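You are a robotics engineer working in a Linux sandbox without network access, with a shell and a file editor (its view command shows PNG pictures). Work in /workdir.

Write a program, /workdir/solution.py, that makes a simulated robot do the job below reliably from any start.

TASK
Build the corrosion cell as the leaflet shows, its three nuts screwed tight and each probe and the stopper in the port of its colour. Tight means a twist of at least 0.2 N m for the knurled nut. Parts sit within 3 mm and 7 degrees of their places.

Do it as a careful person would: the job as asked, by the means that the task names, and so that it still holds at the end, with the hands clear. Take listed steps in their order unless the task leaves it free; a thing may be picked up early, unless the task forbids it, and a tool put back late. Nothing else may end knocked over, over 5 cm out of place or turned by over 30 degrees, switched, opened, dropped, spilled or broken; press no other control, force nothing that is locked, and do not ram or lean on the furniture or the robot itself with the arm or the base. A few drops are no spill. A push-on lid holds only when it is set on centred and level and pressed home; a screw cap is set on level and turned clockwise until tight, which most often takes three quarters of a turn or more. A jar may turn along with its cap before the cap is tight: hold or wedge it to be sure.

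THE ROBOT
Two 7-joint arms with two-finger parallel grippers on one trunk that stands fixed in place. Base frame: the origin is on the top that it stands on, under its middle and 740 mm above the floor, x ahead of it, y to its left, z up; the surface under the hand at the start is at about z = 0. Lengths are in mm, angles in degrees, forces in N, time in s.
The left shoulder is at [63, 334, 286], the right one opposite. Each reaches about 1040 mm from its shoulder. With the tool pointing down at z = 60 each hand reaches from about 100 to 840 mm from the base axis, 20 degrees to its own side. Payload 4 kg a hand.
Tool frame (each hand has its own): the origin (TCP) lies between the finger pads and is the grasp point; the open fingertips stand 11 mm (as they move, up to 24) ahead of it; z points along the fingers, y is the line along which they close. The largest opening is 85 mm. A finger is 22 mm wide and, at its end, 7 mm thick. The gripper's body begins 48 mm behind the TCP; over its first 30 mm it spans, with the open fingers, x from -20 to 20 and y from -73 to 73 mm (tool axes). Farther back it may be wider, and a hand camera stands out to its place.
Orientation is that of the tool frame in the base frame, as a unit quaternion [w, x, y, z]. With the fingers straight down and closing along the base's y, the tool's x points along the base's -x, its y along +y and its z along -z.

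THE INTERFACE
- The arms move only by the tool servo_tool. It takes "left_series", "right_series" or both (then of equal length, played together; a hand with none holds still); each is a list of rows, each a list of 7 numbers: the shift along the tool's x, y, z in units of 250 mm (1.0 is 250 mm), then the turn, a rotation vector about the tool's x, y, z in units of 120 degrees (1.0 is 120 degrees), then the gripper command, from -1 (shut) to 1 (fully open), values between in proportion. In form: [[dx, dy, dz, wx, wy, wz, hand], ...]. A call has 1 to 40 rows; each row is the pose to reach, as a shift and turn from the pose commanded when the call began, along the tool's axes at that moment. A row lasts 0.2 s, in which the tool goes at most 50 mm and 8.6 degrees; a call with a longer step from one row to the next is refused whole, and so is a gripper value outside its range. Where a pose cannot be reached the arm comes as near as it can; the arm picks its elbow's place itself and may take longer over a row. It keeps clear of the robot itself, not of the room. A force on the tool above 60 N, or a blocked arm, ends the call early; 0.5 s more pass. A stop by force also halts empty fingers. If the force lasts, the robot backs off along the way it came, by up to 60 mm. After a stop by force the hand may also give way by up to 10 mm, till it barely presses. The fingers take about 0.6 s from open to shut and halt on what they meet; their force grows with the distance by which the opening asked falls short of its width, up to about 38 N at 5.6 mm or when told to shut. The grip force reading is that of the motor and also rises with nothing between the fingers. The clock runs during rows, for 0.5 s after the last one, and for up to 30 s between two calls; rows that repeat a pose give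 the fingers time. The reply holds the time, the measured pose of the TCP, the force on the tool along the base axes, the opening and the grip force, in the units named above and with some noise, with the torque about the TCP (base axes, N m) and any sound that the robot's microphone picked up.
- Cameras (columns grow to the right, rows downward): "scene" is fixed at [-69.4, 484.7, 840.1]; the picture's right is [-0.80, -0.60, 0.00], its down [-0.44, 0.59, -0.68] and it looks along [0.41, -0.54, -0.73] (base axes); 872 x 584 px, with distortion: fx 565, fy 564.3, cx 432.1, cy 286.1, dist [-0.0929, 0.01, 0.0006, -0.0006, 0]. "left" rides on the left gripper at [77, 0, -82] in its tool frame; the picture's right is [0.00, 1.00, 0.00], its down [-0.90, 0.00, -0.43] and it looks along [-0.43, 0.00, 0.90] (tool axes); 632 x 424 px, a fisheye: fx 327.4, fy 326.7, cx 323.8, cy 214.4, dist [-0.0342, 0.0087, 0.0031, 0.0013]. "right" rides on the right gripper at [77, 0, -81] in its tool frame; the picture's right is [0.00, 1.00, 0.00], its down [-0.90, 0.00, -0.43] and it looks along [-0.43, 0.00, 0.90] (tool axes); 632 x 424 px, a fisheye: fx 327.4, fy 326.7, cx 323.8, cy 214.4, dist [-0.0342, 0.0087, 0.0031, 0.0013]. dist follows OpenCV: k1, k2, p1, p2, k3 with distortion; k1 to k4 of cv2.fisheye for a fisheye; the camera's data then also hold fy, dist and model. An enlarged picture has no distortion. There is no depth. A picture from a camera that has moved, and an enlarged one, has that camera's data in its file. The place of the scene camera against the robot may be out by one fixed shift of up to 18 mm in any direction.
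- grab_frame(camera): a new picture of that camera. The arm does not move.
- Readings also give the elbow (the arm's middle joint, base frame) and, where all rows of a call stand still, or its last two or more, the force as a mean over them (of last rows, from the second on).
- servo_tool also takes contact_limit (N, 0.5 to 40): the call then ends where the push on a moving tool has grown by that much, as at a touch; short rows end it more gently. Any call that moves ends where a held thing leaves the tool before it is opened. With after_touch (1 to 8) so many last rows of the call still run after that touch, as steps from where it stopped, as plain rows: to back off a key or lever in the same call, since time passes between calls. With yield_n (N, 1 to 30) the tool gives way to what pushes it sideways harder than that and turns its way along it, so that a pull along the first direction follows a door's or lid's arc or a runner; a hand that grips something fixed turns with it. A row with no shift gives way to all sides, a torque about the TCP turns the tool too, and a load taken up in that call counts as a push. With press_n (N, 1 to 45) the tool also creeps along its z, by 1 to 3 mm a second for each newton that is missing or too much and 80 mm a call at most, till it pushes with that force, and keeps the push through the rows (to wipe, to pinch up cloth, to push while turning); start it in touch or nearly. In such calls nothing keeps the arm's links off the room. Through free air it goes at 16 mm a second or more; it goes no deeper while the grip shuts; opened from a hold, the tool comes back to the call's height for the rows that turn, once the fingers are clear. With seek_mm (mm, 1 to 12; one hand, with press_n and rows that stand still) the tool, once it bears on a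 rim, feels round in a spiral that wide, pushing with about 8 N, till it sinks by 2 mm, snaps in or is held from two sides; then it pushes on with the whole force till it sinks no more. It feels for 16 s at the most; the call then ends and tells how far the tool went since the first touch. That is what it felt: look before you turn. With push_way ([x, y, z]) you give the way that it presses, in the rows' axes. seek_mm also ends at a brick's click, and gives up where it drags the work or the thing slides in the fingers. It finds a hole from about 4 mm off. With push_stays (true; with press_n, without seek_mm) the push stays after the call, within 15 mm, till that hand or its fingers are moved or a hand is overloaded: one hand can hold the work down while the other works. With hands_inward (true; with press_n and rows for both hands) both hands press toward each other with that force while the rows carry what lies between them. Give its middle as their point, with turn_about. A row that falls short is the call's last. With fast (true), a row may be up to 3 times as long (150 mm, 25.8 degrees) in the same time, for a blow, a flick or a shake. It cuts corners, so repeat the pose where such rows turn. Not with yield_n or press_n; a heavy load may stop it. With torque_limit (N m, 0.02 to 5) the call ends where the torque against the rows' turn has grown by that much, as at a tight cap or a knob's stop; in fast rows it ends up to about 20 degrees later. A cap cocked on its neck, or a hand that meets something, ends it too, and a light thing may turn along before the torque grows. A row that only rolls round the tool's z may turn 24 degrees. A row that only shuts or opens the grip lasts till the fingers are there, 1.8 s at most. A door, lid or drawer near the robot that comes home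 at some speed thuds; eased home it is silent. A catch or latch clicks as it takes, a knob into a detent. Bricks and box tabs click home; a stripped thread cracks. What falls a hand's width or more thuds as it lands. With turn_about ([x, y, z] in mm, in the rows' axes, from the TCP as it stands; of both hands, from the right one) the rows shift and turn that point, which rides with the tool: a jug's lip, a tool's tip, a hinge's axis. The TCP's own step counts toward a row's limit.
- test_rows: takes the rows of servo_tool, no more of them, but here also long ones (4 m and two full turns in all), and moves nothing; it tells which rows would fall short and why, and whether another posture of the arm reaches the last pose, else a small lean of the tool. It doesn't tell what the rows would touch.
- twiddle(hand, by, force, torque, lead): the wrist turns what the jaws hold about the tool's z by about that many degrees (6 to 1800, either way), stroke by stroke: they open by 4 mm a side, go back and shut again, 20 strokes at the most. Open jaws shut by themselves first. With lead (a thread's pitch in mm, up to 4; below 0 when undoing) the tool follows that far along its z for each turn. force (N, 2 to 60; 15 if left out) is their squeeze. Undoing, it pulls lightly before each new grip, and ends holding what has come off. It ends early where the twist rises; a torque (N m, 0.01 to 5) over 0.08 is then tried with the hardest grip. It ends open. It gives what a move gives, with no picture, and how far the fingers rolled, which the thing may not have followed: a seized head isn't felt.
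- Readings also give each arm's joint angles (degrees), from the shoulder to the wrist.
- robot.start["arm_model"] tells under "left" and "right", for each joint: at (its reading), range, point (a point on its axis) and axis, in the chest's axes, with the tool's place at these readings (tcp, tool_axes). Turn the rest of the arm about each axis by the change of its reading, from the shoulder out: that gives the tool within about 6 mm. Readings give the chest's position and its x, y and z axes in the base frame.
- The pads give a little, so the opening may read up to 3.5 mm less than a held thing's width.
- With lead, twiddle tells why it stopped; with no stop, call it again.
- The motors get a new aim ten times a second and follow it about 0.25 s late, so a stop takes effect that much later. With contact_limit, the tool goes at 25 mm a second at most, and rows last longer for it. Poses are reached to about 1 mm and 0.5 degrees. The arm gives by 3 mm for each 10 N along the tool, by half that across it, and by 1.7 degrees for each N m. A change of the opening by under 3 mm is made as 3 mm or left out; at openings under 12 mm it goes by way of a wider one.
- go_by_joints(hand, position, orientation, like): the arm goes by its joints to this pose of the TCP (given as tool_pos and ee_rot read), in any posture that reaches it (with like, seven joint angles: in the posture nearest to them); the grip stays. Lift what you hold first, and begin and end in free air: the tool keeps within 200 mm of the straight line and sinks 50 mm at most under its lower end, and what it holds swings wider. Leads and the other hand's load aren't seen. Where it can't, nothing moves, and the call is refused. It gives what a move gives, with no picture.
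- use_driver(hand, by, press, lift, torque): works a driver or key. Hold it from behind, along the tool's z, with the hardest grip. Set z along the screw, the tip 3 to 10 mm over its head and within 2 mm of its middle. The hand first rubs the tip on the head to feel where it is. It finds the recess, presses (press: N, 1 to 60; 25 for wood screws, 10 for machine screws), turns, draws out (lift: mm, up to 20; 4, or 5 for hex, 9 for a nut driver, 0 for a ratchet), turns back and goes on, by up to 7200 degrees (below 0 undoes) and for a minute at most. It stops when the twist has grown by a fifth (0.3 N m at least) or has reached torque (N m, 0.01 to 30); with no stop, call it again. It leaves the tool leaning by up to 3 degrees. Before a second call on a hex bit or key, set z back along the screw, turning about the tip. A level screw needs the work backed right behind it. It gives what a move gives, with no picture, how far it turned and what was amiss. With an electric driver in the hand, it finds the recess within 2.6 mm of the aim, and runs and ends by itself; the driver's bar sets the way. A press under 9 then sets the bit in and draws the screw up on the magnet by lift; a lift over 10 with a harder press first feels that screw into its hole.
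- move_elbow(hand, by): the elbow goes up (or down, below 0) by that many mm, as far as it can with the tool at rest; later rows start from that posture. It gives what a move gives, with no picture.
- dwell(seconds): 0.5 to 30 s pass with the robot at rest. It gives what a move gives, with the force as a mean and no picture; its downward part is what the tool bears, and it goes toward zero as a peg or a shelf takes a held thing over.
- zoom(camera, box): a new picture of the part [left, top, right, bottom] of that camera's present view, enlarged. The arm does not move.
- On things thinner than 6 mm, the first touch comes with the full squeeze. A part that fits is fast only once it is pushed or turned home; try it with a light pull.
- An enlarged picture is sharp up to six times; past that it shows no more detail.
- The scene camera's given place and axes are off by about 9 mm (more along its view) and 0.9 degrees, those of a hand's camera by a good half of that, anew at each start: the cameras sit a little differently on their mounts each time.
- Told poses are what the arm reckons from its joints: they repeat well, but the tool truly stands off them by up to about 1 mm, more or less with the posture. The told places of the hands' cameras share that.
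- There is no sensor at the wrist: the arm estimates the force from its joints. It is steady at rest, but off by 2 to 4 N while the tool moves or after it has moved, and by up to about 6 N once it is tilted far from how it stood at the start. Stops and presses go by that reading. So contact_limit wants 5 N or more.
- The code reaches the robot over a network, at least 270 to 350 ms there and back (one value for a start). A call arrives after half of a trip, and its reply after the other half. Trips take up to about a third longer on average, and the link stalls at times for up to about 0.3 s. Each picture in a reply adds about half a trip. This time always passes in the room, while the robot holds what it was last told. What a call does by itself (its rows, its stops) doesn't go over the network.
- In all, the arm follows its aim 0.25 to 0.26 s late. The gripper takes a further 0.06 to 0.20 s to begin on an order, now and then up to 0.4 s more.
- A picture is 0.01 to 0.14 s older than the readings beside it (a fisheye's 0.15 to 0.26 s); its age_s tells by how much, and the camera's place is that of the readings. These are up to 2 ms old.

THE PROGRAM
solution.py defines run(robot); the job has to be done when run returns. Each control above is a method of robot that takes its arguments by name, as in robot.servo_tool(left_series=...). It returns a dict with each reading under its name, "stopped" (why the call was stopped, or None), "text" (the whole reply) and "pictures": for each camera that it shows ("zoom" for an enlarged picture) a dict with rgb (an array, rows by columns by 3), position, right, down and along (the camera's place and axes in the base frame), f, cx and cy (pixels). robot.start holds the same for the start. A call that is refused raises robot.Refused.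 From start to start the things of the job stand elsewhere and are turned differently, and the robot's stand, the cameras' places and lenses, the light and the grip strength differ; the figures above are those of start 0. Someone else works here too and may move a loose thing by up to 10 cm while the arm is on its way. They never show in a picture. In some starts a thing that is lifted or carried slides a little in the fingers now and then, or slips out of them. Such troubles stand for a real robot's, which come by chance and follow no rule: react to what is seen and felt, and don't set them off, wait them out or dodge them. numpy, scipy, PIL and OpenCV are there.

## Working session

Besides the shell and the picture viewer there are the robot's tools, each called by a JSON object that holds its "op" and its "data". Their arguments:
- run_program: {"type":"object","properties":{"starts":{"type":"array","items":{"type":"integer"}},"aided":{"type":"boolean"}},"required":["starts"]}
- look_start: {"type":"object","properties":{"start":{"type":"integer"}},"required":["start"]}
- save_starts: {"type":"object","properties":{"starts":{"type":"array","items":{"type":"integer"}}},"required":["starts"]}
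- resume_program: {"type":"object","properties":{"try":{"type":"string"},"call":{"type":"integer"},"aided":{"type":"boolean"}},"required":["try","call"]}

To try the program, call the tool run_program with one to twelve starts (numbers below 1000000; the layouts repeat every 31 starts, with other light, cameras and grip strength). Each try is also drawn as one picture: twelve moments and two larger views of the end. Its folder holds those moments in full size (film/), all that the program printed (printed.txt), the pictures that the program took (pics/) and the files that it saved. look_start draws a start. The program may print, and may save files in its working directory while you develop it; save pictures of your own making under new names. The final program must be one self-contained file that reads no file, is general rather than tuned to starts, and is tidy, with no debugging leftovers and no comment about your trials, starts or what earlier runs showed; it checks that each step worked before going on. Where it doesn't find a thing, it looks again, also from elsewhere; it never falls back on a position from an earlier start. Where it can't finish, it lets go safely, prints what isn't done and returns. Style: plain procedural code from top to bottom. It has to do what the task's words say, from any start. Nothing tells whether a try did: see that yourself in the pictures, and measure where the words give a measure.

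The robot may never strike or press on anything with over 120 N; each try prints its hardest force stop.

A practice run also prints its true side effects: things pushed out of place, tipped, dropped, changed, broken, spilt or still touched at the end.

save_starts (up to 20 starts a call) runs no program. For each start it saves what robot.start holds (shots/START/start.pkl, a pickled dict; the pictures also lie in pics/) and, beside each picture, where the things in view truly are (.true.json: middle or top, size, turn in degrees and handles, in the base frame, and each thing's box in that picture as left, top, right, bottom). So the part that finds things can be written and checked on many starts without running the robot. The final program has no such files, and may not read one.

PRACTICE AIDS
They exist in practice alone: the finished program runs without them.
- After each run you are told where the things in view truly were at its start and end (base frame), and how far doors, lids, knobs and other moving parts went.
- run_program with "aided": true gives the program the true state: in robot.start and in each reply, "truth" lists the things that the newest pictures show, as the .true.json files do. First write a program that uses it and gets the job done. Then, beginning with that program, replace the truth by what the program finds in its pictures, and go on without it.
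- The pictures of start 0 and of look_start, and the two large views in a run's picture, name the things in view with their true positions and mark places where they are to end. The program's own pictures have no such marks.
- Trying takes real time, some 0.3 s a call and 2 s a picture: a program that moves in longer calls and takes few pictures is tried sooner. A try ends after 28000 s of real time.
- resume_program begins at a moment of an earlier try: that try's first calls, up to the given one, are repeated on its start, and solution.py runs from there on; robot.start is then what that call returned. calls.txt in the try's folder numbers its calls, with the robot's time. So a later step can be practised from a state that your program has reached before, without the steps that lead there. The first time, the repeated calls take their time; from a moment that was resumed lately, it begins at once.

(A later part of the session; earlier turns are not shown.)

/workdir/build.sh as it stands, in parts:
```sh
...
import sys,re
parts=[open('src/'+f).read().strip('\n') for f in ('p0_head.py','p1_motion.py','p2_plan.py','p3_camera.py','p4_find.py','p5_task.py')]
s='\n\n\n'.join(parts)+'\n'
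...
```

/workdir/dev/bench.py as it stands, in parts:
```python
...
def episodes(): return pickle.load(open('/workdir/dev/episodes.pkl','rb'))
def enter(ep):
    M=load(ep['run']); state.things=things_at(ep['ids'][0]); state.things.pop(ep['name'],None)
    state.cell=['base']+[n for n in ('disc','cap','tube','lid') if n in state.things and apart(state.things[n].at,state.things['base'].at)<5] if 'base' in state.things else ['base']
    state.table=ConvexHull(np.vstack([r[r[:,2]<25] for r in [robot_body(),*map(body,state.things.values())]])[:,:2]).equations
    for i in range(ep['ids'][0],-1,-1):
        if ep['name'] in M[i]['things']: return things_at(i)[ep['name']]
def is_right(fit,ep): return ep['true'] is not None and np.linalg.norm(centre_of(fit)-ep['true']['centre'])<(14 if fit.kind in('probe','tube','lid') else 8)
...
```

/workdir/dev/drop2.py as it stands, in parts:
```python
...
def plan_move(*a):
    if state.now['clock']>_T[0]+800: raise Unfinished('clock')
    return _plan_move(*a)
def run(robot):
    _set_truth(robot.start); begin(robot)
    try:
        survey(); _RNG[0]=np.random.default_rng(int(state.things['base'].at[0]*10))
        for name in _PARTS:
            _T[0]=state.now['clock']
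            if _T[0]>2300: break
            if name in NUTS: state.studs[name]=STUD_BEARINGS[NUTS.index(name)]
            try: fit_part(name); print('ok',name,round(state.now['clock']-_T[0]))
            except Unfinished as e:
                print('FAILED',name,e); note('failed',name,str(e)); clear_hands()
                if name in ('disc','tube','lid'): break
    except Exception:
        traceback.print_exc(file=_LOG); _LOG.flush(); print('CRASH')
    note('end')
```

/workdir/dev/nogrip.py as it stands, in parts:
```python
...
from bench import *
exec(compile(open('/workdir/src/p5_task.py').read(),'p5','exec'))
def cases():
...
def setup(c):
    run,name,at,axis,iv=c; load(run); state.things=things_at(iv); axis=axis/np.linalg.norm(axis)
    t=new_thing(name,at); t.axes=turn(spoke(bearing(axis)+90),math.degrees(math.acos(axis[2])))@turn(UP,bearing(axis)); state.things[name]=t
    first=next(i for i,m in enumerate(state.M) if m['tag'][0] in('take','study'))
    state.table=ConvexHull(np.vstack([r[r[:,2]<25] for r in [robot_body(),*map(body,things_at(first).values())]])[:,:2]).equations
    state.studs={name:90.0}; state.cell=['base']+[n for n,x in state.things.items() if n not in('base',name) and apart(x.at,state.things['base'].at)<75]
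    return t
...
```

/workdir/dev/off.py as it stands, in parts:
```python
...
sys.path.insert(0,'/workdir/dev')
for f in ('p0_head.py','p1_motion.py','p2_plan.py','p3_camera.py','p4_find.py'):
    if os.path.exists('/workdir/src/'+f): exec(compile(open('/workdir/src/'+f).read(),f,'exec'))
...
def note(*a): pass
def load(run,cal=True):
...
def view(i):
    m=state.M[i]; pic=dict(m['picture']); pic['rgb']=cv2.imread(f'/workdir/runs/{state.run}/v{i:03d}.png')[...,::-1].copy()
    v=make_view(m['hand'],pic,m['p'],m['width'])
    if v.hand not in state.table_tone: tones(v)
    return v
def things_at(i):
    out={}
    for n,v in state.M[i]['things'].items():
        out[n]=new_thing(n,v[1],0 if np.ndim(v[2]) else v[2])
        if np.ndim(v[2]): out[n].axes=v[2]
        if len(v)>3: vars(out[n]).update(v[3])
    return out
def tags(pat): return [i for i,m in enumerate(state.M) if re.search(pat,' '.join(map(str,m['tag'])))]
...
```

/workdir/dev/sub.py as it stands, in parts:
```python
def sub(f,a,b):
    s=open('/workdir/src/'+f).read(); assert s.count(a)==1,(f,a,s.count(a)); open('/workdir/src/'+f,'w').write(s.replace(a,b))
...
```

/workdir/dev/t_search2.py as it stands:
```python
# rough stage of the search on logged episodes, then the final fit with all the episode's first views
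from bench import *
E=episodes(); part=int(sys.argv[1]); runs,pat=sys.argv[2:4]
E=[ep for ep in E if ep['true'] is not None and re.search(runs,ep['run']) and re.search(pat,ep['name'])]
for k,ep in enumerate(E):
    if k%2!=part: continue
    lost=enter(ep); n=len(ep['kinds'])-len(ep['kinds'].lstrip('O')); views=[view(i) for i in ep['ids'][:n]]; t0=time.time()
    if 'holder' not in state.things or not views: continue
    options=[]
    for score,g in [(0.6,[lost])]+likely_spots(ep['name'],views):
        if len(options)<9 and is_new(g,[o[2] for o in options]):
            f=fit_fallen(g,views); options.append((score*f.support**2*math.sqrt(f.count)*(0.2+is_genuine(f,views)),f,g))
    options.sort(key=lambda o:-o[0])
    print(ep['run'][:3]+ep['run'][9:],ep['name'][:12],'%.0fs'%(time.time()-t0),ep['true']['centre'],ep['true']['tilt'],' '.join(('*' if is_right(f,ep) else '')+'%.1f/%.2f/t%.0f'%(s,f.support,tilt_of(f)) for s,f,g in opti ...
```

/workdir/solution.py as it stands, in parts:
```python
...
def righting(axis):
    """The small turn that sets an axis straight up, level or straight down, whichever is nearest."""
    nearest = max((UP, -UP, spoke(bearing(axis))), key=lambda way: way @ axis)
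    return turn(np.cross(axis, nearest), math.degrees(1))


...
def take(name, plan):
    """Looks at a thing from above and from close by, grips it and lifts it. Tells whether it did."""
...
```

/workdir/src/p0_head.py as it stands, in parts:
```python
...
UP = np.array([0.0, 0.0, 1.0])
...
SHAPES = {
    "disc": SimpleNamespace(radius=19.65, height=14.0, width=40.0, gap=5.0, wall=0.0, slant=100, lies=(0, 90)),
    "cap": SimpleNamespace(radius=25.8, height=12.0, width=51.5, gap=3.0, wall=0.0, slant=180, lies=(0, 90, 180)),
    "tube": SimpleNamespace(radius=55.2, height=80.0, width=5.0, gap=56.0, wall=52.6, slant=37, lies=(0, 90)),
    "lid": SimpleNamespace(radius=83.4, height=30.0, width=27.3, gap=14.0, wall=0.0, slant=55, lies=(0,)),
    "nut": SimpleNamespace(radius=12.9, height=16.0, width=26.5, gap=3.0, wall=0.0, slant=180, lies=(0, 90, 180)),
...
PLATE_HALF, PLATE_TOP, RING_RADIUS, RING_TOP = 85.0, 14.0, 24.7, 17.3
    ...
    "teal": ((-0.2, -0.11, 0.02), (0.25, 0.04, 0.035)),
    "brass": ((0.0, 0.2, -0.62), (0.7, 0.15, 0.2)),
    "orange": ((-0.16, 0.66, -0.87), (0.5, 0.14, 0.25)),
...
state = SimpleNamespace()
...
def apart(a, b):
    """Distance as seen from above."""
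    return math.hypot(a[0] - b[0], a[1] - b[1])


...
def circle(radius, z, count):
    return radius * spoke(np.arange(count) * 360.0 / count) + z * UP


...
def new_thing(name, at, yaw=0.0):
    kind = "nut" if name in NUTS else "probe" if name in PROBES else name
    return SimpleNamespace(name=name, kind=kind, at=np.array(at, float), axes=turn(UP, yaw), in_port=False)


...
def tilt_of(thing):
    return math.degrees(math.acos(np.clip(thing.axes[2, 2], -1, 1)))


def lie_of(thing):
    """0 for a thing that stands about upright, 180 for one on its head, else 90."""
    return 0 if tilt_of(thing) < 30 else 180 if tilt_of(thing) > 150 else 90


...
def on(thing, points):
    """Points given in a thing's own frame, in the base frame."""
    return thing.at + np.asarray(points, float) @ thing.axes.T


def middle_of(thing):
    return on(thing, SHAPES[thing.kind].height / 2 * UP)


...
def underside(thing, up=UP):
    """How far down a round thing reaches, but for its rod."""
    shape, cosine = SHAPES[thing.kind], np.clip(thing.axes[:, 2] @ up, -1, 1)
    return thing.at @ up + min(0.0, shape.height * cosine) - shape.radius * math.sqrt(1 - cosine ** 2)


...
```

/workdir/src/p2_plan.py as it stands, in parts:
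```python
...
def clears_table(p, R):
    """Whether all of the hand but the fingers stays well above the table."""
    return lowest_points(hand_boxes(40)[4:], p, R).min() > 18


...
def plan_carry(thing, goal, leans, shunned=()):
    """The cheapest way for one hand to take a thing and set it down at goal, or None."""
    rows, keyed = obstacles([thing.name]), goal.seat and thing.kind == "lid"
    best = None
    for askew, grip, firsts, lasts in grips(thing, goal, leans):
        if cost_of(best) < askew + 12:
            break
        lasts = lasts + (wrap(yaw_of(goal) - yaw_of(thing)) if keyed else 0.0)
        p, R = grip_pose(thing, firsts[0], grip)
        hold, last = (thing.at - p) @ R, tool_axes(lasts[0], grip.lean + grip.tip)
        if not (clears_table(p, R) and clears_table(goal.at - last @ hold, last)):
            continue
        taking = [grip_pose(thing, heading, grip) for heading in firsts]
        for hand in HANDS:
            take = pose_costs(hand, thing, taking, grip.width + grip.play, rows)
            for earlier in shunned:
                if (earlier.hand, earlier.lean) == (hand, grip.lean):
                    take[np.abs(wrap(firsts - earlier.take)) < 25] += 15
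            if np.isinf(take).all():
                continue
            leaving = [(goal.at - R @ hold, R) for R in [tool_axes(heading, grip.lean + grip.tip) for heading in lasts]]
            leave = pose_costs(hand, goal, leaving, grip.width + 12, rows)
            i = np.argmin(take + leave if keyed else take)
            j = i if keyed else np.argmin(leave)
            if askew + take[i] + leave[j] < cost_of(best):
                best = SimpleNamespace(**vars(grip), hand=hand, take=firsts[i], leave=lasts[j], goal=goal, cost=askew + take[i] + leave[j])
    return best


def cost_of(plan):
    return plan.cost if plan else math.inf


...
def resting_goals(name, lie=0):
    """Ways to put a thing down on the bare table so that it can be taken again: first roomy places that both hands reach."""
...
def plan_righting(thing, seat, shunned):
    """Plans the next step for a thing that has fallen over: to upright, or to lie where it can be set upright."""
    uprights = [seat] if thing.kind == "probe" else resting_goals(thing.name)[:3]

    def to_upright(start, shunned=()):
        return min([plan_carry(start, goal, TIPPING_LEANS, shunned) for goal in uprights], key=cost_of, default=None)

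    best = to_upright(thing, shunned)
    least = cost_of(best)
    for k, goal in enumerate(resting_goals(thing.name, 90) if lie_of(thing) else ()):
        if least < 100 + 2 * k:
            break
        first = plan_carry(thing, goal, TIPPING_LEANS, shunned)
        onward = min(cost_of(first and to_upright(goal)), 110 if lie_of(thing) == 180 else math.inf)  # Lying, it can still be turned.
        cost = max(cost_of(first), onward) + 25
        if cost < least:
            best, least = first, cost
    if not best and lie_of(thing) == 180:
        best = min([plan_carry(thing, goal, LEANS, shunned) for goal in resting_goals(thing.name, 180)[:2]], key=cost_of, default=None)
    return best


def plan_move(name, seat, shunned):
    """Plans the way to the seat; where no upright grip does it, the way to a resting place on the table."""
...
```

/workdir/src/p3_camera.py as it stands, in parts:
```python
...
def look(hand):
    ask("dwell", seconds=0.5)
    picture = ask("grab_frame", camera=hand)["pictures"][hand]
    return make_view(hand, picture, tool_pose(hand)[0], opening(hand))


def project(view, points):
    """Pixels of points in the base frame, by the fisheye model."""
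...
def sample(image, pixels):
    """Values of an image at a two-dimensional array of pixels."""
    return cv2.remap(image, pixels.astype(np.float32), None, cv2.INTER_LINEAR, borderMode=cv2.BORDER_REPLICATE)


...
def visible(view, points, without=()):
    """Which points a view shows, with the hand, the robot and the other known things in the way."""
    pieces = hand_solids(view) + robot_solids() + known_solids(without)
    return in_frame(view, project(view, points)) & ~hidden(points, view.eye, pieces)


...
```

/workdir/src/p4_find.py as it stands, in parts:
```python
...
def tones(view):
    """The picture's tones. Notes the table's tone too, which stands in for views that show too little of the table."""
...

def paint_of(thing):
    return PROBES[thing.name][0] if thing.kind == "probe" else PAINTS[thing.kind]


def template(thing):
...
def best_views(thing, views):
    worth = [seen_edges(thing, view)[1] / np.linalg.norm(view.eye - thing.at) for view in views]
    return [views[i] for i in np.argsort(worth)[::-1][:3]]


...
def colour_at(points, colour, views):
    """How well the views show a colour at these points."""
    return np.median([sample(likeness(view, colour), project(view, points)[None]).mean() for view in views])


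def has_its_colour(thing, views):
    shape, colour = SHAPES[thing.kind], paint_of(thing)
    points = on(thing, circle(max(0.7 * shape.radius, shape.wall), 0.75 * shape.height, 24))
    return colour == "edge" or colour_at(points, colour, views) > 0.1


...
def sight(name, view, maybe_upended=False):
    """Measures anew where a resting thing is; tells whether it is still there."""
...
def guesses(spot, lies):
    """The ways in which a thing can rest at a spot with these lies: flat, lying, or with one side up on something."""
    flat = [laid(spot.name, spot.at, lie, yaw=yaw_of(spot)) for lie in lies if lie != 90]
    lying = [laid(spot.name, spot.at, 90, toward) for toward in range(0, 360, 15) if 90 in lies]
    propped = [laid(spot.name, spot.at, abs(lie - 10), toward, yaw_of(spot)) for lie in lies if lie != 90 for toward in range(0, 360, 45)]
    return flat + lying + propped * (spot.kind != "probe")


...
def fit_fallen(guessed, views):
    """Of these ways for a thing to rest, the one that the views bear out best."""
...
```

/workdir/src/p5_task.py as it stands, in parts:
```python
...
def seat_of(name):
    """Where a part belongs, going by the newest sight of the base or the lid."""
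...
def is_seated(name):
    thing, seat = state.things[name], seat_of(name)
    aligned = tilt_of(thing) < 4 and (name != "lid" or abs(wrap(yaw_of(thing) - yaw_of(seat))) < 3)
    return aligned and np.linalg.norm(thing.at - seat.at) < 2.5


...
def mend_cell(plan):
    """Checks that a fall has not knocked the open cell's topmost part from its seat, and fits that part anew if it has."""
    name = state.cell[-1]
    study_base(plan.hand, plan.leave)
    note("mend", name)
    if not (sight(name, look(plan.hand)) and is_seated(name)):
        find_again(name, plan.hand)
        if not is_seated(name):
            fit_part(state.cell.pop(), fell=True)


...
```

```bash
cd /workdir/dev && export OMP_NUM_THREADS=1 && cat > t_tubeseat.py <<'E'
from bench import *
E=[ep for ep in episodes() if ep['true'] is not None and ep['name']=='tube' and ep['run']>'016']
for k,ep in enumerate(E):
    if k%2!=int(sys.argv[1]): continue
    lost=enter(ep); n=len(ep['kinds'])-len(ep['kinds'].lstrip('O')); 
    for lab,ids in (('far',ep['ids'][:n]),('all',ep['ids'][:n+3])):
        views=[view(i) for i in ids]
        if not views: continue
        f=fit_fallen(guesses(new_thing('tube',on(state.things['base'],PLATE_TOP*UP)),(0,)),views); vs=best_views(f,views); shape=SHAPES['tube']
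        col=colour_at(on(f,circle(52.6,60,24)),'teal',vs)
        print(ep['run'][:3]+ep['run'][9:] if lab=='far' else '',lab,'d=%.0f'%apart(ep['true']['centre'],state.things['base'].at),'*' if is_right(f,ep) else ' ','sup %.2f n %d col %.2f tilt %.0f'%(f.support,f.count,col,tilt_of(f)),end=' | ')
    print(flush=True)
E
(timeout 560 python3 t_tubeseat.py 0 > /tmp/a0.txt 2>&1 & timeout 560 python3 t_tubeseat.py 1 > /tmp/a1.txt 2>&1; wait); sort /tmp/a0.txt /tmp/a1.txt
```

```text
01631 far d=188   sup 0.41 n 714 col 0.00 tilt 11 |  all d=188   sup 0.39 n 1107 col 0.00 tilt 6 | 
01634 far d=130   sup 0.35 n 378 col 0.21 tilt 10 |  all d=130   sup 0.33 n 961 col 0.00 tilt 7 | 
01639 far d=184   sup 0.37 n 521 col 0.00 tilt 9 |  all d=184   sup 0.30 n 1101 col 0.01 tilt 9 | 
01640 far d=273   sup 0.34 n 1025 col 0.00 tilt 10 |  all d=273   sup 0.34 n 1025 col 0.00 tilt 10 | 
01733 far d=166   sup 0.40 n 1011 col 0.00 tilt 10 |  all d=166   sup 0.34 n 963 col 0.00 tilt 10 | 
01737 far d=205   sup 0.33 n 924 col 0.00 tilt 0 |  all d=205   sup 0.33 n 1051 col 0.01 tilt 7 | 
01738 far d=139   sup 0.32 n 925 col 0.00 tilt 0 |  all d=139   sup 0.32 n 989 col 0.00 tilt 12 | 
01738 far d=2635   sup 0.33 n 841 col 0.00 tilt 0 |  all d=2635   sup 0.32 n 1083 col 0.00 tilt 8 | 
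01741 far d=274   sup 0.45 n 467 col 0.00 tilt 7 |  all d=274   sup 0.37 n 817 col 0.00 tilt 10 | 
01744 far d=249   sup 0.42 n 812 col 0.00 tilt 8 |  all d=249   sup 0.30 n 737 col 0.00 tilt 9 | 
01747 far d=235   sup 0.40 n 1108 col 0.01 tilt 10 |  all d=235   sup 0.33 n 939 col 0.00 tilt 9 | 
019107 far d=209   sup 0.39 n 980 col 0.00 tilt 9 |  all d=209   sup 0.36 n 955 col 0.01 tilt 10 | 
020124 far d=299   sup 0.51 n 266 col 0.00 tilt 9 |  all d=299   sup 0.41 n 670 col 0.00 tilt 8 | 
020126 far d=201   sup 0.38 n 1103 col 0.00 tilt 10 |  all d=201   sup 0.32 n 993 col 0.00 tilt 8 | 
020126 far d=201   sup 0.48 n 996 col 0.00 tilt 10 |  all d=201   sup 0.48 n 996 col 0.00 tilt 10 | 
020129 far d=210   sup 0.33 n 767 col 0.00 tilt 10 |  all d=210   sup 0.31 n 1146 col 0.00 tilt 10 | 
020131 far d=102   sup 0.35 n 943 col 0.00 tilt 7 |  all d=102   sup 0.31 n 961 col 0.00 tilt 7 | 
020132 far d=165   sup 0.19 n 1013 col 0.00 tilt 0 |  all d=165   sup 0.26 n 856 col 0.00 tilt 8 | 
020134 far d=206   sup 0.39 n 557 col 0.00 tilt 8 |  all d=206   sup 0.35 n 952 col 0.01 tilt 8 | 
020137 far d=183   sup 0.35 n 1081 col 0.00 tilt 5 |  all d=183   sup 0.30 n 1129 col 0.00 tilt 10 | 
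020137 far d=245   sup 0.35 n 907 col 0.00 tilt 7 |  all d=245   sup 0.34 n 1046 col 0.00 tilt 6 | 
020140 far d=294   sup 0.34 n 1014 col 0.00 tilt 8 |  all d=294   sup 0.34 n 1014 col 0.00 tilt 8 | 
021164 far d=267   sup 0.34 n 752 col 0.00 tilt 10 |  all d=267   sup 0.34 n 1016 col 0.00 tilt 10 | 
026161 far d=160   sup 0.34 n 1045 col 0.00 tilt 8 |  all d=160   sup 0.31 n 1098 col 0.00 tilt 8 | 
040188 far d=178   sup 0.37 n 742 col 0.00 tilt 7 |  all d=178   sup 0.36 n 1062 col 0.00 tilt 8 | 
040192 far d=96   sup 0.32 n 1090 col 0.02 tilt 0 |  all d=96   sup 0.23 n 1077 col 0.02 tilt 0 | 
047248 far d=345   sup 0.55 n 287 col 0.00 tilt 10 |  all d=345   sup 0.49 n 439 col 0.00 tilt 8 | 
047250 far d=35   sup 0.32 n 1068 col 0.02 tilt 10 |  all d=35   sup 0.21 n 1160 col 0.11 tilt 7 | 
047251 far d=169   sup 0.33 n 959 col 0.00 tilt 6 |  all d=169   sup 0.31 n 1096 col 0.00 tilt 12 | 
047253 far d=98   sup 0.29 n 1074 col 0.02 tilt 6 |  all d=98   sup 0.27 n 1106 col 0.04 tilt 10 | 
047255 far d=102   sup 0.35 n 1152 col 0.01 tilt 11 |  all d=102   sup 0.32 n 1114 col 0.04 tilt 10 | 
047260 far d=41   sup 0.37 n 1128 col 0.02 tilt 7 |  all d=41   sup 0.27 n 1150 col 0.19 tilt 10 | 
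047262 far d=129   sup 0.37 n 1091 col 0.00 tilt 10 |  all d=129   sup 0.29 n 1078 col 0.00 tilt 10 | 
047262 far d=300   sup 0.44 n 496 col 0.00 tilt 12 |  all d=300   sup 0.41 n 851 col 0.01 tilt 8 | 
047263 far d=101   sup 0.27 n 1148 col 0.01 tilt 9 |  all d=101   sup 0.27 n 1123 col 0.00 tilt 11 | 
047263 far d=102   sup 0.30 n 1147 col 0.00 tilt 10 |  all d=102   sup 0.27 n 1081 col 0.01 tilt 11 | 
047265 far d=26   sup 0.31 n 1080 col 0.09 tilt 10 |  all d=26   sup 0.27 n 1164 col 0.13 tilt 1 | 
047266 far d=129   sup 0.32 n 1136 col 0.00 tilt 0 |  all d=129   sup 0.31 n 1123 col 0.00 tilt 7 | 
047267 far d=47   sup 0.33 n 1075 col 0.01 tilt 7 |  all d=47   sup 0.23 n 1130 col 0.08 tilt 9 | 
048279 far d=5 * sup 0.58 n 1164 col 0.11 tilt 7 |  all d=5 * sup 0.55 n 1162 col 0.13 tilt 1 | 
048280 far d=104   sup 0.35 n 1126 col 0.00 tilt 11 |  all d=104   sup 0.26 n 1158 col 0.01 tilt 10 | 
048282 far d=1 * sup 0.53 n 1080 col 0.13 tilt 0 |  all d=1 * sup 0.53 n 1080 col 0.13 tilt 0 | 
048284 far d=2 * sup 0.57 n 1136 col 0.11 tilt 1 |  all d=2 * sup 0.54 n 1164 col 0.13 tilt 3 | 
048286 far d=245   sup 0.38 n 703 col 0.00 tilt 7 |  all d=245   sup 0.36 n 1019 col 0.00 tilt 11 | 
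048288 far d=1 * sup 0.53 n 1136 col 0.17 tilt 0 |  all d=1 * sup 0.58 n 1136 col 0.17 tilt 0 | 
048290 far d=6 * sup 0.63 n 1136 col 0.25 tilt 1 |  all d=6 * sup 0.39 n 1164 col 0.29 tilt 1 | 
048293 far d=109   sup 0.38 n 1078 col 0.01 tilt 9 |  all d=109   sup 0.29 n 1099 col 0.00 tilt 11 | 
048295 far d=34   sup 0.42 n 1091 col 0.05 tilt 0 |  all d=34   sup 0.28 n 1075 col 0.18 tilt 9 | 
048297 far d=1 * sup 0.61 n 1136 col 0.14 tilt 0 |  all d=1 * sup 0.63 n 1164 col 0.10 tilt 0 | 
```

```bash
cd /workdir/dev && export OMP_NUM_THREADS=1 && cat > t_teal.py <<'E'
from off import *
import glob
for d in sorted(glob.glob('/workdir/runs/0[24][56]_start*'))[::2]:
    run=d.split('/')[-1]; M=load(run); ids=tags('^study')
    if not ids: continue
    i=ids[-1]; state.things=things_at(i); v=view(i); t=state.things['tube']; tone=tones(v); out=[]
    for z in (80,60,40):
        P=on(t,circle(52.6,z,48)); P=P[visible(v,P)]
        out.append(np.median(sample(tone,project(v,P)[None])[0],0)-v.table_tone)
    i=tags('^take tube')[0]; state.things=things_at(i+1); v=view(i); t=state.things['tube']; tone=tones(v)
    for z in (80,60,40):
        P=on(t,circle(52.6,z,48)); P=P[visible(v,P)]
        out.append(np.median(sample(tone,project(v,P)[None])[0],0)-v.table_tone)
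    print(run[-3:],*out)
E
python3 t_teal.py; ls; grep -n "def \|locate" t_survey.py 2>/dev/null | head
```

```text
159 [-0.41 -0.06  0.02] [-0.55 -0.06  0.01] [-0.75 -0.05  0.01] [-0.18 -0.09  0.02] [-0.19 -0.09  0.02] [-0.2  -0.08  0.02]
664 [-0.4  -0.07  0.01] [-0.62 -0.06  0.01] [-0.71 -0.06  0.01] [-0.14 -0.1   0.02] [-0.17 -0.09  0.01] [-0.16 -0.08  0.01]
668 [-0.38 -0.06  0.01] [-0.56 -0.06  0.01] [-0.63 -0.06  0.01] [-0.15 -0.08  0.02] [-0.16 -0.08  0.01] [-0.15 -0.07  0.01]
685 [-0.33 -0.07  0.02] [-0.54 -0.07  0.01] [-0.62 -0.06  0.01] [-0.15 -0.09  0.02] [-0.19 -0.08  0.02] [-0.18 -0.07  0.01]
696 [-0.38 -0.06  0.02] [-0.57 -0.06  0.02] [-0.65 -0.06  0.02] [-0.21 -0.09  0.02] [-0.22 -0.08  0.01] [-0.21 -0.07  0.01]
161 [-0.41 -0.07  0.02] [-0.63 -0.07  0.02] [-0.74 -0.06  0.02] [-0.25 -0.1   0.01] [-0.25 -0.09  0.01] [-0.24 -0.08  0.01]
t75 [-0.42 -0.07  0.01] [-0.65 -0.06  0.01] [-0.71 -0.05  0.01] [-0.2  -0.1   0.02] [-0.21 -0.09  0.01] [-0.21 -0.08  0.01]
219 [-0.46 -0.08  0.02] [-0.64 -0.07  0.02] [-0.72 -0.07  0.02] [-0.21 -0.11  0.02] [-0.21 -0.1   0.02] [-0.22 -0.09  0.02]
222 [-0.41 -0.06  0.02] [-0.56 -0.06  0.02] [-0.67 -0.05  0.02] [-0.05 -0.1   0.02] [-0.08 -0.09  0.02] [-0.1  -0.09  0.02]
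225 [-0.34 -0.07  0.02] [-0.49 -0.07  0.03] [-0.59 -0.08  0.03] [-0.13 -0.11  0.02] [-0.16 -0.1   0.02] [-0.16 -0.09  0.02]
228 [-0.34 -0.07  0.02] [-0.47 -0.06  0.01] [-0.58 -0.06  0.02] [ 0.05 -0.1   0.02] [-0.02 -0.1   0.02] [-0.01 -0.09  0.01]
230 [-0.42 -0.07  0.02] [-0.61 -0.08  0.02] [-0.64 -0.08  0.02] [-0.2  -0.1   0.02] [-0.22 -0.09  0.01] [-0.23 -0.09  0.01]
233 [-0.49 -0.06  0.02] [-0.57 -0.06  0.02] [-0.62 -0.07  0.02] [-0.15 -0.11  0.02] [-0.17 -0.1   0.02] [-0.18 -0.09  0.02]
a1.py
a2.py
a3.py
a4.py
a5.py
a6.py
base.py
bench.py
cfg.py
chk.py
drop.py
drop2.py
episodes.pkl
episodes_old.pkl
ev.py
exp1.py
exp2.py
exp3.py
exp4.py
exp5.py
exp6.py
exp_edge.py
exp_press.py
exp_screen.py
exp_torque.py
expc.py
lint.py
log.py
mont.py
nogrip.py
off.py
p1_motion.py
p4_aided_old.py
show.py
solution_014.py
src_014
src_017
src_018
src_019
src_020
src_021
src_022
src_040
src_044
src_046
st668.py
sub.py
sum.py
t_176.py
t_263.py
t_aug.py
t_bundle.py
t_cal.py
t_close.py
t_col.py
t_dry.py
t_edge.py
t_edge2.py
t_fall.py
t_fallen.py
t_find.py
t_flip.py
t_fore.py
t_geo.py
t_held.py
t_home.py
t_lay.py
t_leaf.py
t_lid.py
t_nut.py
t_nut2.py
t_nutc.py
t_photo.py
t_plan.py
t_push.py
t_pushlog.py
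t_rank.py
t_search.py
t_search2.py
t_see.py
t_slips.py
t_take.py
t_teal.py
t_tight.py
t_tone.py
t_torque.py
t_tubeseat.py
t_yaw.py
tight.py
truth.py
v.py
```

```bash
cd /workdir && export OMP_NUM_THREADS=1 && python3 - <<'E'
import sys; sys.path.insert(0,'dev')
from sub import *
sub('p0_head.py','''    "brass": (''','''    "dark teal": ((-0.55, -0.07, 0.02), (0.25, 0.03, 0.035)),
    "brass": (''')
sub('p4_find.py','''def paint_of(thing):
''','''def paint_of(thing):
    if thing.kind == "tube" and underside(thing) > PLATE_TOP / 2:  # The plate shows through it.
        return "dark teal"
''')
E
cd dev; sed -i "s/'%.1f\/%.2f\/t%.0f'%(s,f.support,tilt_of(f))/'%.1f\/%.2f\/t%.0f%s'%(s,f.support,tilt_of(f),'' if is_genuine(f,views) else 'x')/" t_search2.py; (timeout 570 python3 t_search2.py 0 '^0[124]' 'tube$' > /tmp/a0.txt 2>&1 & timeout 570 python3 t_search2.py 1 '^0[124]' 'tube$' > /tmp/a1.txt 2>&1; wait); sort /tmp/a0.txt /tmp/a1.txt | grep -v gas
```

```text
0143 tube 9s [172.0, 19.0, 40.0] 0 *3.8/0.39/t0 0.3/0.11/t0 0.2/0.10/t0
0146 tube 5s [168.0, 232.0, 55.0] 90 *4.6/0.44/t90 0.0/0.07/t0x
0146 tube 9s [316.0, 469.0, 40.0] 0 *4.2/0.47/t0 0.1/0.13/t90 0.0/0.07/t0x
01631 tube 8s [140.0, -86.0, 40.0] 0 *5.9/0.54/t0 0.3/0.15/t90 0.0/0.06/t0x
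01634 tube 9s [264.0, -110.0, 55.0] 90 *4.9/0.45/t90 *1.9/0.44/t90 0.0/0.16/t90x 0.0/0.04/t0x
01639 tube 6s [297.0, 171.0, 46.0] 7 *4.5/0.45/t7 0.6/0.18/t79 0.0/0.04/t0
01640 tube 9s [245.0, -272.0, 48.0] 9 *6.8/0.55/t9 0.3/0.16/t90 0.0/0.05/t0x
01733 tube 12s [344.0, 132.0, 55.0] 90 *5.2/0.42/t90 *3.1/0.43/t90 1.0/0.32/t90 0.0/0.05/t0x
01737 tube 8s [447.0, 13.0, 48.0] 9 *9.2/0.59/t9 0.5/0.14/t90 0.0/0.04/t0x
01738 tube 2s [-2143.0, -707.0, -685.0] 90 0.0/0.08/t1x
01738 tube 9s [322.0, 34.0, 55.0] 90 *2.4/0.39/t90 0.7/0.17/t90 0.0/0.04/t0x
01741 tube 6s [133.0, 192.0, 55.0] 90 *2.7/0.41/t90 *2.4/0.42/t90 0.1/0.06/t0
01744 tube 8s [313.0, 251.0, 40.0] 0 *4.6/0.47/t0 0.2/0.14/t90 0.0/0.05/t0x
01747 tube 8s [161.0, 200.0, 40.0] 180 *11.9/0.58/t0 0.4/0.13/t90 0.1/0.07/t0
019107 tube 8s [208.0, 85.0, 40.0] 0 *5.5/0.42/t0 0.4/0.15/t90 0.0/0.05/t0x
020124 tube 8s [218.0, 158.0, 47.0] 8 *7.7/0.57/t8 0.4/0.15/t90 0.0/0.03/t0x
020126 tube 8s [126.0, 230.0, 55.0] 90 *5.3/0.48/t90 *2.7/0.37/t90 0.2/0.09/t0
020126 tube 8s [390.0, 120.0, 55.0] 90 *2.7/0.41/t90 1.4/0.22/t90 0.1/0.15/t90x
020129 tube 5s [132.0, 223.0, 55.0] 90 *2.5/0.39/t90 *1.5/0.39/t90 0.0/0.04/t0x
020131 tube 8s [304.0, 77.0, 77.0] 79 0.9/0.20/t95 0.5/0.17/t90 0.0/0.06/t0x
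020132 tube 8s [263.0, 148.0, 40.0] 0 *2.8/0.33/t0 0.2/0.13/t90 0.0/0.02/t0x
020134 tube 6s [299.0, 165.0, 40.0] 0 *4.5/0.42/t0 0.7/0.19/t90 0.0/0.04/t0
020137 tube 8s [381.0, 194.0, 55.0] 90 *4.1/0.41/t90 *2.2/0.41/t90 0.0/0.06/t0x
020137 tube 9s [170.0, -122.0, 55.0] 90 *2.1/0.34/t90 *0.6/0.16/t90 0.1/0.14/t90x
020140 tube 5s [270.0, 303.0, 40.0] 0 *4.5/0.47/t0 0.0/0.03/t0x
021164 tube 9s [280.0, 266.0, 40.0] 0 *5.0/0.43/t0 0.3/0.13/t90 0.0/0.07/t0x
026161 tube 9s [294.0, 222.0, 40.0] 0 *6.5/0.45/t0 0.3/0.11/t0 0.0/0.06/t0x
040188 tube 6s [171.0, 219.0, 40.0] 0 *4.7/0.49/t0 *4.3/0.49/t0 0.2/0.17/t90
040192 tube 12s [336.0, 28.0, 53.0] 166 *3.8/0.47/t18 2.1/0.37/t90 *1.9/0.40/t10 0.1/0.22/t90x
047248 tube 9s [291.0, 223.0, 40.0] 0 *3.4/0.42/t0 0.3/0.15/t90 0.0/0.06/t0x
047250 tube 12s [210.0, 79.0, 62.0] 9 *7.3/0.56/t10 0.4/0.20/t90 0.1/0.14/t90 0.0/0.03/t0x
047251 tube 9s [161.0, -133.0, 40.0] 0 *8.2/0.50/t0 0.3/0.12/t0 0.0/0.04/t0x
047253 tube 16s [198.0, 97.0, 52.0] 14 *6.7/0.54/t14 1.1/0.32/t9 0.8/0.17/t90 0.5/0.19/t90
047255 tube 16s [239.0, 164.0, 51.0] 12 *11.3/0.67/t12 *2.3/0.39/t11 0.8/0.24/t90 0.7/0.16/t0
047260 tube 19s [279.0, -9.0, 63.0] 10 *9.0/0.68/t9 *2.3/0.49/t9 0.5/0.16/t93 0.0/0.14/t90x
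047262 tube 6s [170.0, 169.0, 55.0] 90 *2.3/0.46/t90 0.3/0.13/t0 0.2/0.23/t90x
047262 tube 9s [274.0, 17.0, 55.0] 90 *2.9/0.36/t90 *1.9/0.37/t90 0.0/0.04/t0x
047263 tube 12s [211.0, 130.0, 52.0] 14 *3.1/0.42/t11 0.9/0.30/t93 *0.8/0.24/t0 0.0/0.09/t13x
047263 tube 16s [176.0, 124.0, 51.0] 13 *6.3/0.52/t13 0.9/0.22/t90 *0.4/0.21/t0 0.0/0.18/t90x
047265 tube 12s [309.0, 120.0, 60.0] 0 *9.6/0.66/t0 0.2/0.16/t90 0.1/0.30/t90x 0.0/0.05/t0x
047266 tube 17s [208.0, -136.0, 48.0] 9 *8.4/0.55/t8 *0.9/0.29/t0 0.4/0.19/t90 0.4/0.12/t90
047267 tube 17s [216.0, 15.0, 63.0] 10 *10.5/0.66/t10 0.2/0.17/t90 0.0/0.20/t90x 0.0/0.18/t90x
048279 tube 10s [330.0, -124.0, 58.0] 5 *8.6/0.61/t4 0.3/0.17/t90 0.0/0.03/t0x
048280 tube 16s [413.0, 111.0, 51.0] 12 *7.7/0.60/t12 1.0/0.24/t90 *0.7/0.29/t0 0.3/0.19/t90
048282 tube 10s [295.0, -235.0, 54.0] 0 *6.4/0.53/t0 0.0/0.18/t90x 0.0/0.06/t0x
048284 tube 9s [297.0, 90.0, 58.0] 4 *8.3/0.57/t1 0.0/0.16/t90x 0.0/0.05/t0x
048286 tube 7s [97.0, 144.0, 40.0] 0 *6.9/0.53/t0 0.3/0.12/t0 0.2/0.11/t90
048288 tube 9s [284.0, -2.0, 54.0] 0 *7.4/0.53/t0 0.2/0.15/t90 0.0/0.01/t0x
048290 tube 9s [236.0, 217.0, 59.0] 5 *14.3/0.63/t1 0.5/0.20/t90 0.0/0.03/t0x
048293 tube 12s [305.0, -217.0, 51.0] 12 *8.7/0.58/t12 0.6/0.17/t90 0.6/0.23/t90 0.0/0.04/t0x
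048295 tube 15s [272.0, -13.0, 60.0] 7 *12.7/0.76/t7 0.6/0.20/t90 0.3/0.18/t90 0.1/0.30/t90x
048297 tube 9s [338.0, -136.0, 54.0] 0 *9.3/0.61/t0 0.2/0.17/t90 0.0/0.05/t0x
```

```bash
cd /workdir && export OMP_NUM_THREADS=1 && python3 - <<'E'
import sys; sys.path.insert(0,'dev')
from sub import *
sub('p5_task.py','''    note("mend", name)
    if not (sight(name, look(plan.hand)) and is_seated(name)):
''','''    note("mend", name)
    view = look(plan.hand)
    if not (sight(name, view) and has_its_colour(state.things[name], [view]) and is_seated(name)):
''')
E
cd dev; cat > t_ng.py <<'E'
from nogrip import *
C=cases()
for k in map(int,sys.argv[1:]):
    c=C[k]; t=setup(c); t0=time.time(); p=plan_move(c[1],seat_of(c[1]),())
    print(k,c[0],c[1],middle_of(t).round(),round(tilt_of(t)),p and {a:(round(b,1) if isinstance(b,float) else b) for a,b in vars(p).items() if a!='goal'},p and (p.goal.at,p.goal.seat,lie_of(p.goal)),'%.0fs'%(time.time()-t0),flush=True)
E
(timeout 570 python3 t_ng.py 18 20 21 2 5 > /tmp/a0.txt 2>&1 & timeout 570 python3 t_ng.py 22 23 24 7 > /tmp/a1.txt 2>&1; wait); cat /tmp/a0.txt /tmp/a1.txt
```

```text
18 047_start265 third nut [ 378. -160.   16.] 76 None None 33s
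20 048_start288 cap [381. -31.  15.] 164 {'lean': 0, 'tip': 0.0, 'side': 1, 'aside': 6, 'width': 51.5, 'play': 20.0, 'makeshift': False, 'hand': 'left', 'take': np.float64(0.0), 'leave': np.float64(-90.0), 'cost': np.float64(70.4)} (array([ 210., -180.,   12.]), False, 180) 60s
21 048_start290 cap [145. 169.  15.] 160 {'lean': -45, 'tip': 90.0, 'side': 1, 'aside': 0.0, 'width': 51.5, 'play': 20.0, 'makeshift': False, 'hand': 'right', 'take': np.float64(20.0), 'leave': np.float64(315.0), 'cost': np.float64(95.9)} (array([ 294.24, -244.24,   25.8 ]), False, 90) 8s
2 020_start126 reference electrode [ 24. -57.  10.] 88 {'lean': 0, 'tip': 0.0, 'side': 1, 'width': 6.6, 'play': 11.0, 'makeshift': True, 'skew': 0, 'along': np.float64(-78.0), 'hand': 'left', 'take': np.float64(293.0), 'leave': np.float64(360.0), 'cost': np.float64(65.7)} (array([403.  , 220.  ,   8.15]), False, 90) 2s
5 020_start129 first graphite electrode [357.  -2.  10.] 85 {'lean': 0, 'tip': 0.0, 'side': 1, 'width': 14.6, 'play': 11.0, 'makeshift': True, 'skew': 20, 'along': np.float64(-54.0), 'hand': 'right', 'take': np.float64(371.3), 'leave': np.float64(200.0), 'cost': np.float64(76.9)} (array([297.  , 280.  ,   8.15]), False, 90) 9s
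22 048_start290 lid [ 93. 160.  28.] 11 {'lean': -15, 'tip': 0.0, 'side': 1, 'aside': 0.0, 'width': 27.3, 'play': 20.0, 'makeshift': False, 'hand': 'right', 'take': np.float64(20.0), 'leave': np.float64(60.0), 'cost': np.float64(35.9)} (array([450., 340.,   0.]), False, 0) 3s
23 048_start293 cap [224. -15.  15.] 161 {'lean': 8, 'tip': 0.0, 'side': 1, 'aside': 6, 'width': 51.5, 'play': 20.0, 'makeshift': False, 'hand': 'right', 'take': np.float64(100.0), 'leave': np.float64(70.0), 'cost': np.float64(70.2)} (array([230., 220.,  12.]), False, 180) 42s
24 048_start295 cap [328. -56.  25.] 171 None None 70s
7 020_start132 first graphite electrode [ 429. -124.   11.] 85 {'lean': 15, 'tip': 0.0, 'side': 1, 'width': 29.6, 'play': 11.0, 'makeshift': True, 'skew': -40, 'along': 13.0, 'hand': 'right', 'take': np.float64(71.9), 'leave': np.float64(5.0), 'cost': np.float64(89.1)} (array([220.81, 190.81,   8.15]), False, 90) 7s
```

```bash
cd /workdir && export OMP_NUM_THREADS=1 && python3 - <<'E'
import sys; sys.path.insert(0,'dev')
from sub import *
sub('p2_plan.py','''    least = cost_of(best)
    for k, goal in enumerate(resting_goals(thing.name, 90) if lie_of(thing) else ()):''','''    least, tippable = cost_of(best), lie_of(thing) == 90 or tilt_of(thing) > 172
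    for k, goal in enumerate(resting_goals(thing.name, 90) if tippable else ()):''')
E
cd dev; (timeout 570 python3 t_ng.py 20 21 > /tmp/a0.txt 2>&1 & timeout 570 python3 t_ng.py 23 24 > /tmp/a1.txt 2>&1; wait); cat /tmp/a0.txt /tmp/a1.txt; cd ..; cat > /tmp/cfg.py <<'E'
_PARTS=['disc','cap','tube','lid','first nut','second nut']
_MODES={n:['cell'] for n in _PARTS[1:]}
E
./build.sh dev; python3 dev/lint.py | grep -v "unused local"; cat dev/drop2.py /tmp/cfg.py >> solution.py; sed -i 's/_T\[0\]+800/_T[0]+1200/; s/_T\[0\]>2300/_T[0]>2600/' solution.py; cp -r src dev/src_049
```

```text
20 048_start288 cap [381. -31.  15.] 164 {'lean': 0, 'tip': 0.0, 'side': 1, 'aside': 6, 'width': 51.5, 'play': 20.0, 'makeshift': False, 'hand': 'left', 'take': np.float64(0.0), 'leave': np.float64(-90.0), 'cost': np.float64(70.4)} (array([ 210., -180.,   12.]), False, 180) 3s
21 048_start290 cap [145. 169.  15.] 160 {'lean': 35, 'tip': 0.0, 'side': 1, 'aside': 0.0, 'width': 51.5, 'play': 20.0, 'makeshift': False, 'hand': 'right', 'take': np.float64(-160.0), 'leave': np.float64(10.0), 'cost': np.float64(56.0)} (array([ 290., -240.,   12.]), False, 180) 1s
23 048_start293 cap [224. -15.  15.] 161 {'lean': 8, 'tip': 0.0, 'side': 1, 'aside': 6, 'width': 51.5, 'play': 20.0, 'makeshift': False, 'hand': 'right', 'take': np.float64(100.0), 'leave': np.float64(70.0), 'cost': np.float64(70.2)} (array([230., 220.,  12.]), False, 180) 3s
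24 048_start295 cap [328. -56.  25.] 171 None None 5s
2011 solution.py
unused globals []
```

```bash
cd /workdir && export OMP_NUM_THREADS=1 && python3 - <<'E'
import sys; sys.path.insert(0,'dev')
from sub import *
sub('p2_plan.py','''            if askew + take[i] + leave[j] < cost_of(best):
''','''            levelled = righting(last @ taking[i][1].T @ thing.axes[:, 2]) @ last
            if askew + take[i] + leave[j] < cost_of(best) and clears_table(goal.at - levelled @ hold, levelled):
''')
E
cd dev; (timeout 570 python3 t_ng.py 20 21 > /tmp/a0.txt 2>&1 & timeout 570 python3 t_ng.py 23 22 5 > /tmp/a1.txt 2>&1; wait); cat /tmp/a0.txt /tmp/a1.txt; cd ..
./build.sh dev; python3 dev/lint.py | grep -v "unused local"; cat dev/drop2.py /tmp/cfg.py >> solution.py; sed -i 's/_T\[0\]+800/_T[0]+1200/; s/_T\[0\]>2300/_T[0]>2600/' solution.py; cp src/* dev/src_049/
```

```text
20 048_start288 cap [381. -31.  15.] 164 {'lean': 0, 'tip': 0.0, 'side': 1, 'aside': 6, 'width': 51.5, 'play': 20.0, 'makeshift': False, 'hand': 'left', 'take': np.float64(0.0), 'leave': np.float64(-90.0), 'cost': np.float64(70.4)} (array([ 210., -180.,   12.]), False, 180) 3s
21 048_start290 cap [145. 169.  15.] 160 {'lean': 35, 'tip': 0.0, 'side': 1, 'aside': 0.0, 'width': 51.5, 'play': 20.0, 'makeshift': False, 'hand': 'right', 'take': np.float64(-160.0), 'leave': np.float64(10.0), 'cost': np.float64(56.0)} (array([ 290., -240.,   12.]), False, 180) 1s
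23 048_start293 cap [224. -15.  15.] 161 {'lean': 8, 'tip': 0.0, 'side': 1, 'aside': 6, 'width': 51.5, 'play': 20.0, 'makeshift': False, 'hand': 'right', 'take': np.float64(100.0), 'leave': np.float64(70.0), 'cost': np.float64(70.2)} (array([230., 220.,  12.]), False, 180) 3s
22 048_start290 lid [ 93. 160.  28.] 11 {'lean': -15, 'tip': 0.0, 'side': 1, 'aside': 0.0, 'width': 27.3, 'play': 20.0, 'makeshift': False, 'hand': 'right', 'take': np.float64(20.0), 'leave': np.float64(60.0), 'cost': np.float64(35.9)} (array([450., 340.,   0.]), False, 0) 3s
5 020_start129 first graphite electrode [357.  -2.  10.] 85 {'lean': 0, 'tip': 0.0, 'side': 1, 'width': 14.6, 'play': 11.0, 'makeshift': True, 'skew': 20, 'along': np.float64(-54.0), 'hand': 'right', 'take': np.float64(371.3), 'leave': np.float64(200.0), 'cost': np.float64(76.9)} (array([297.  , 280.  ,   8.15]), False, 90) 8s
2012 solution.py
unused globals []
```

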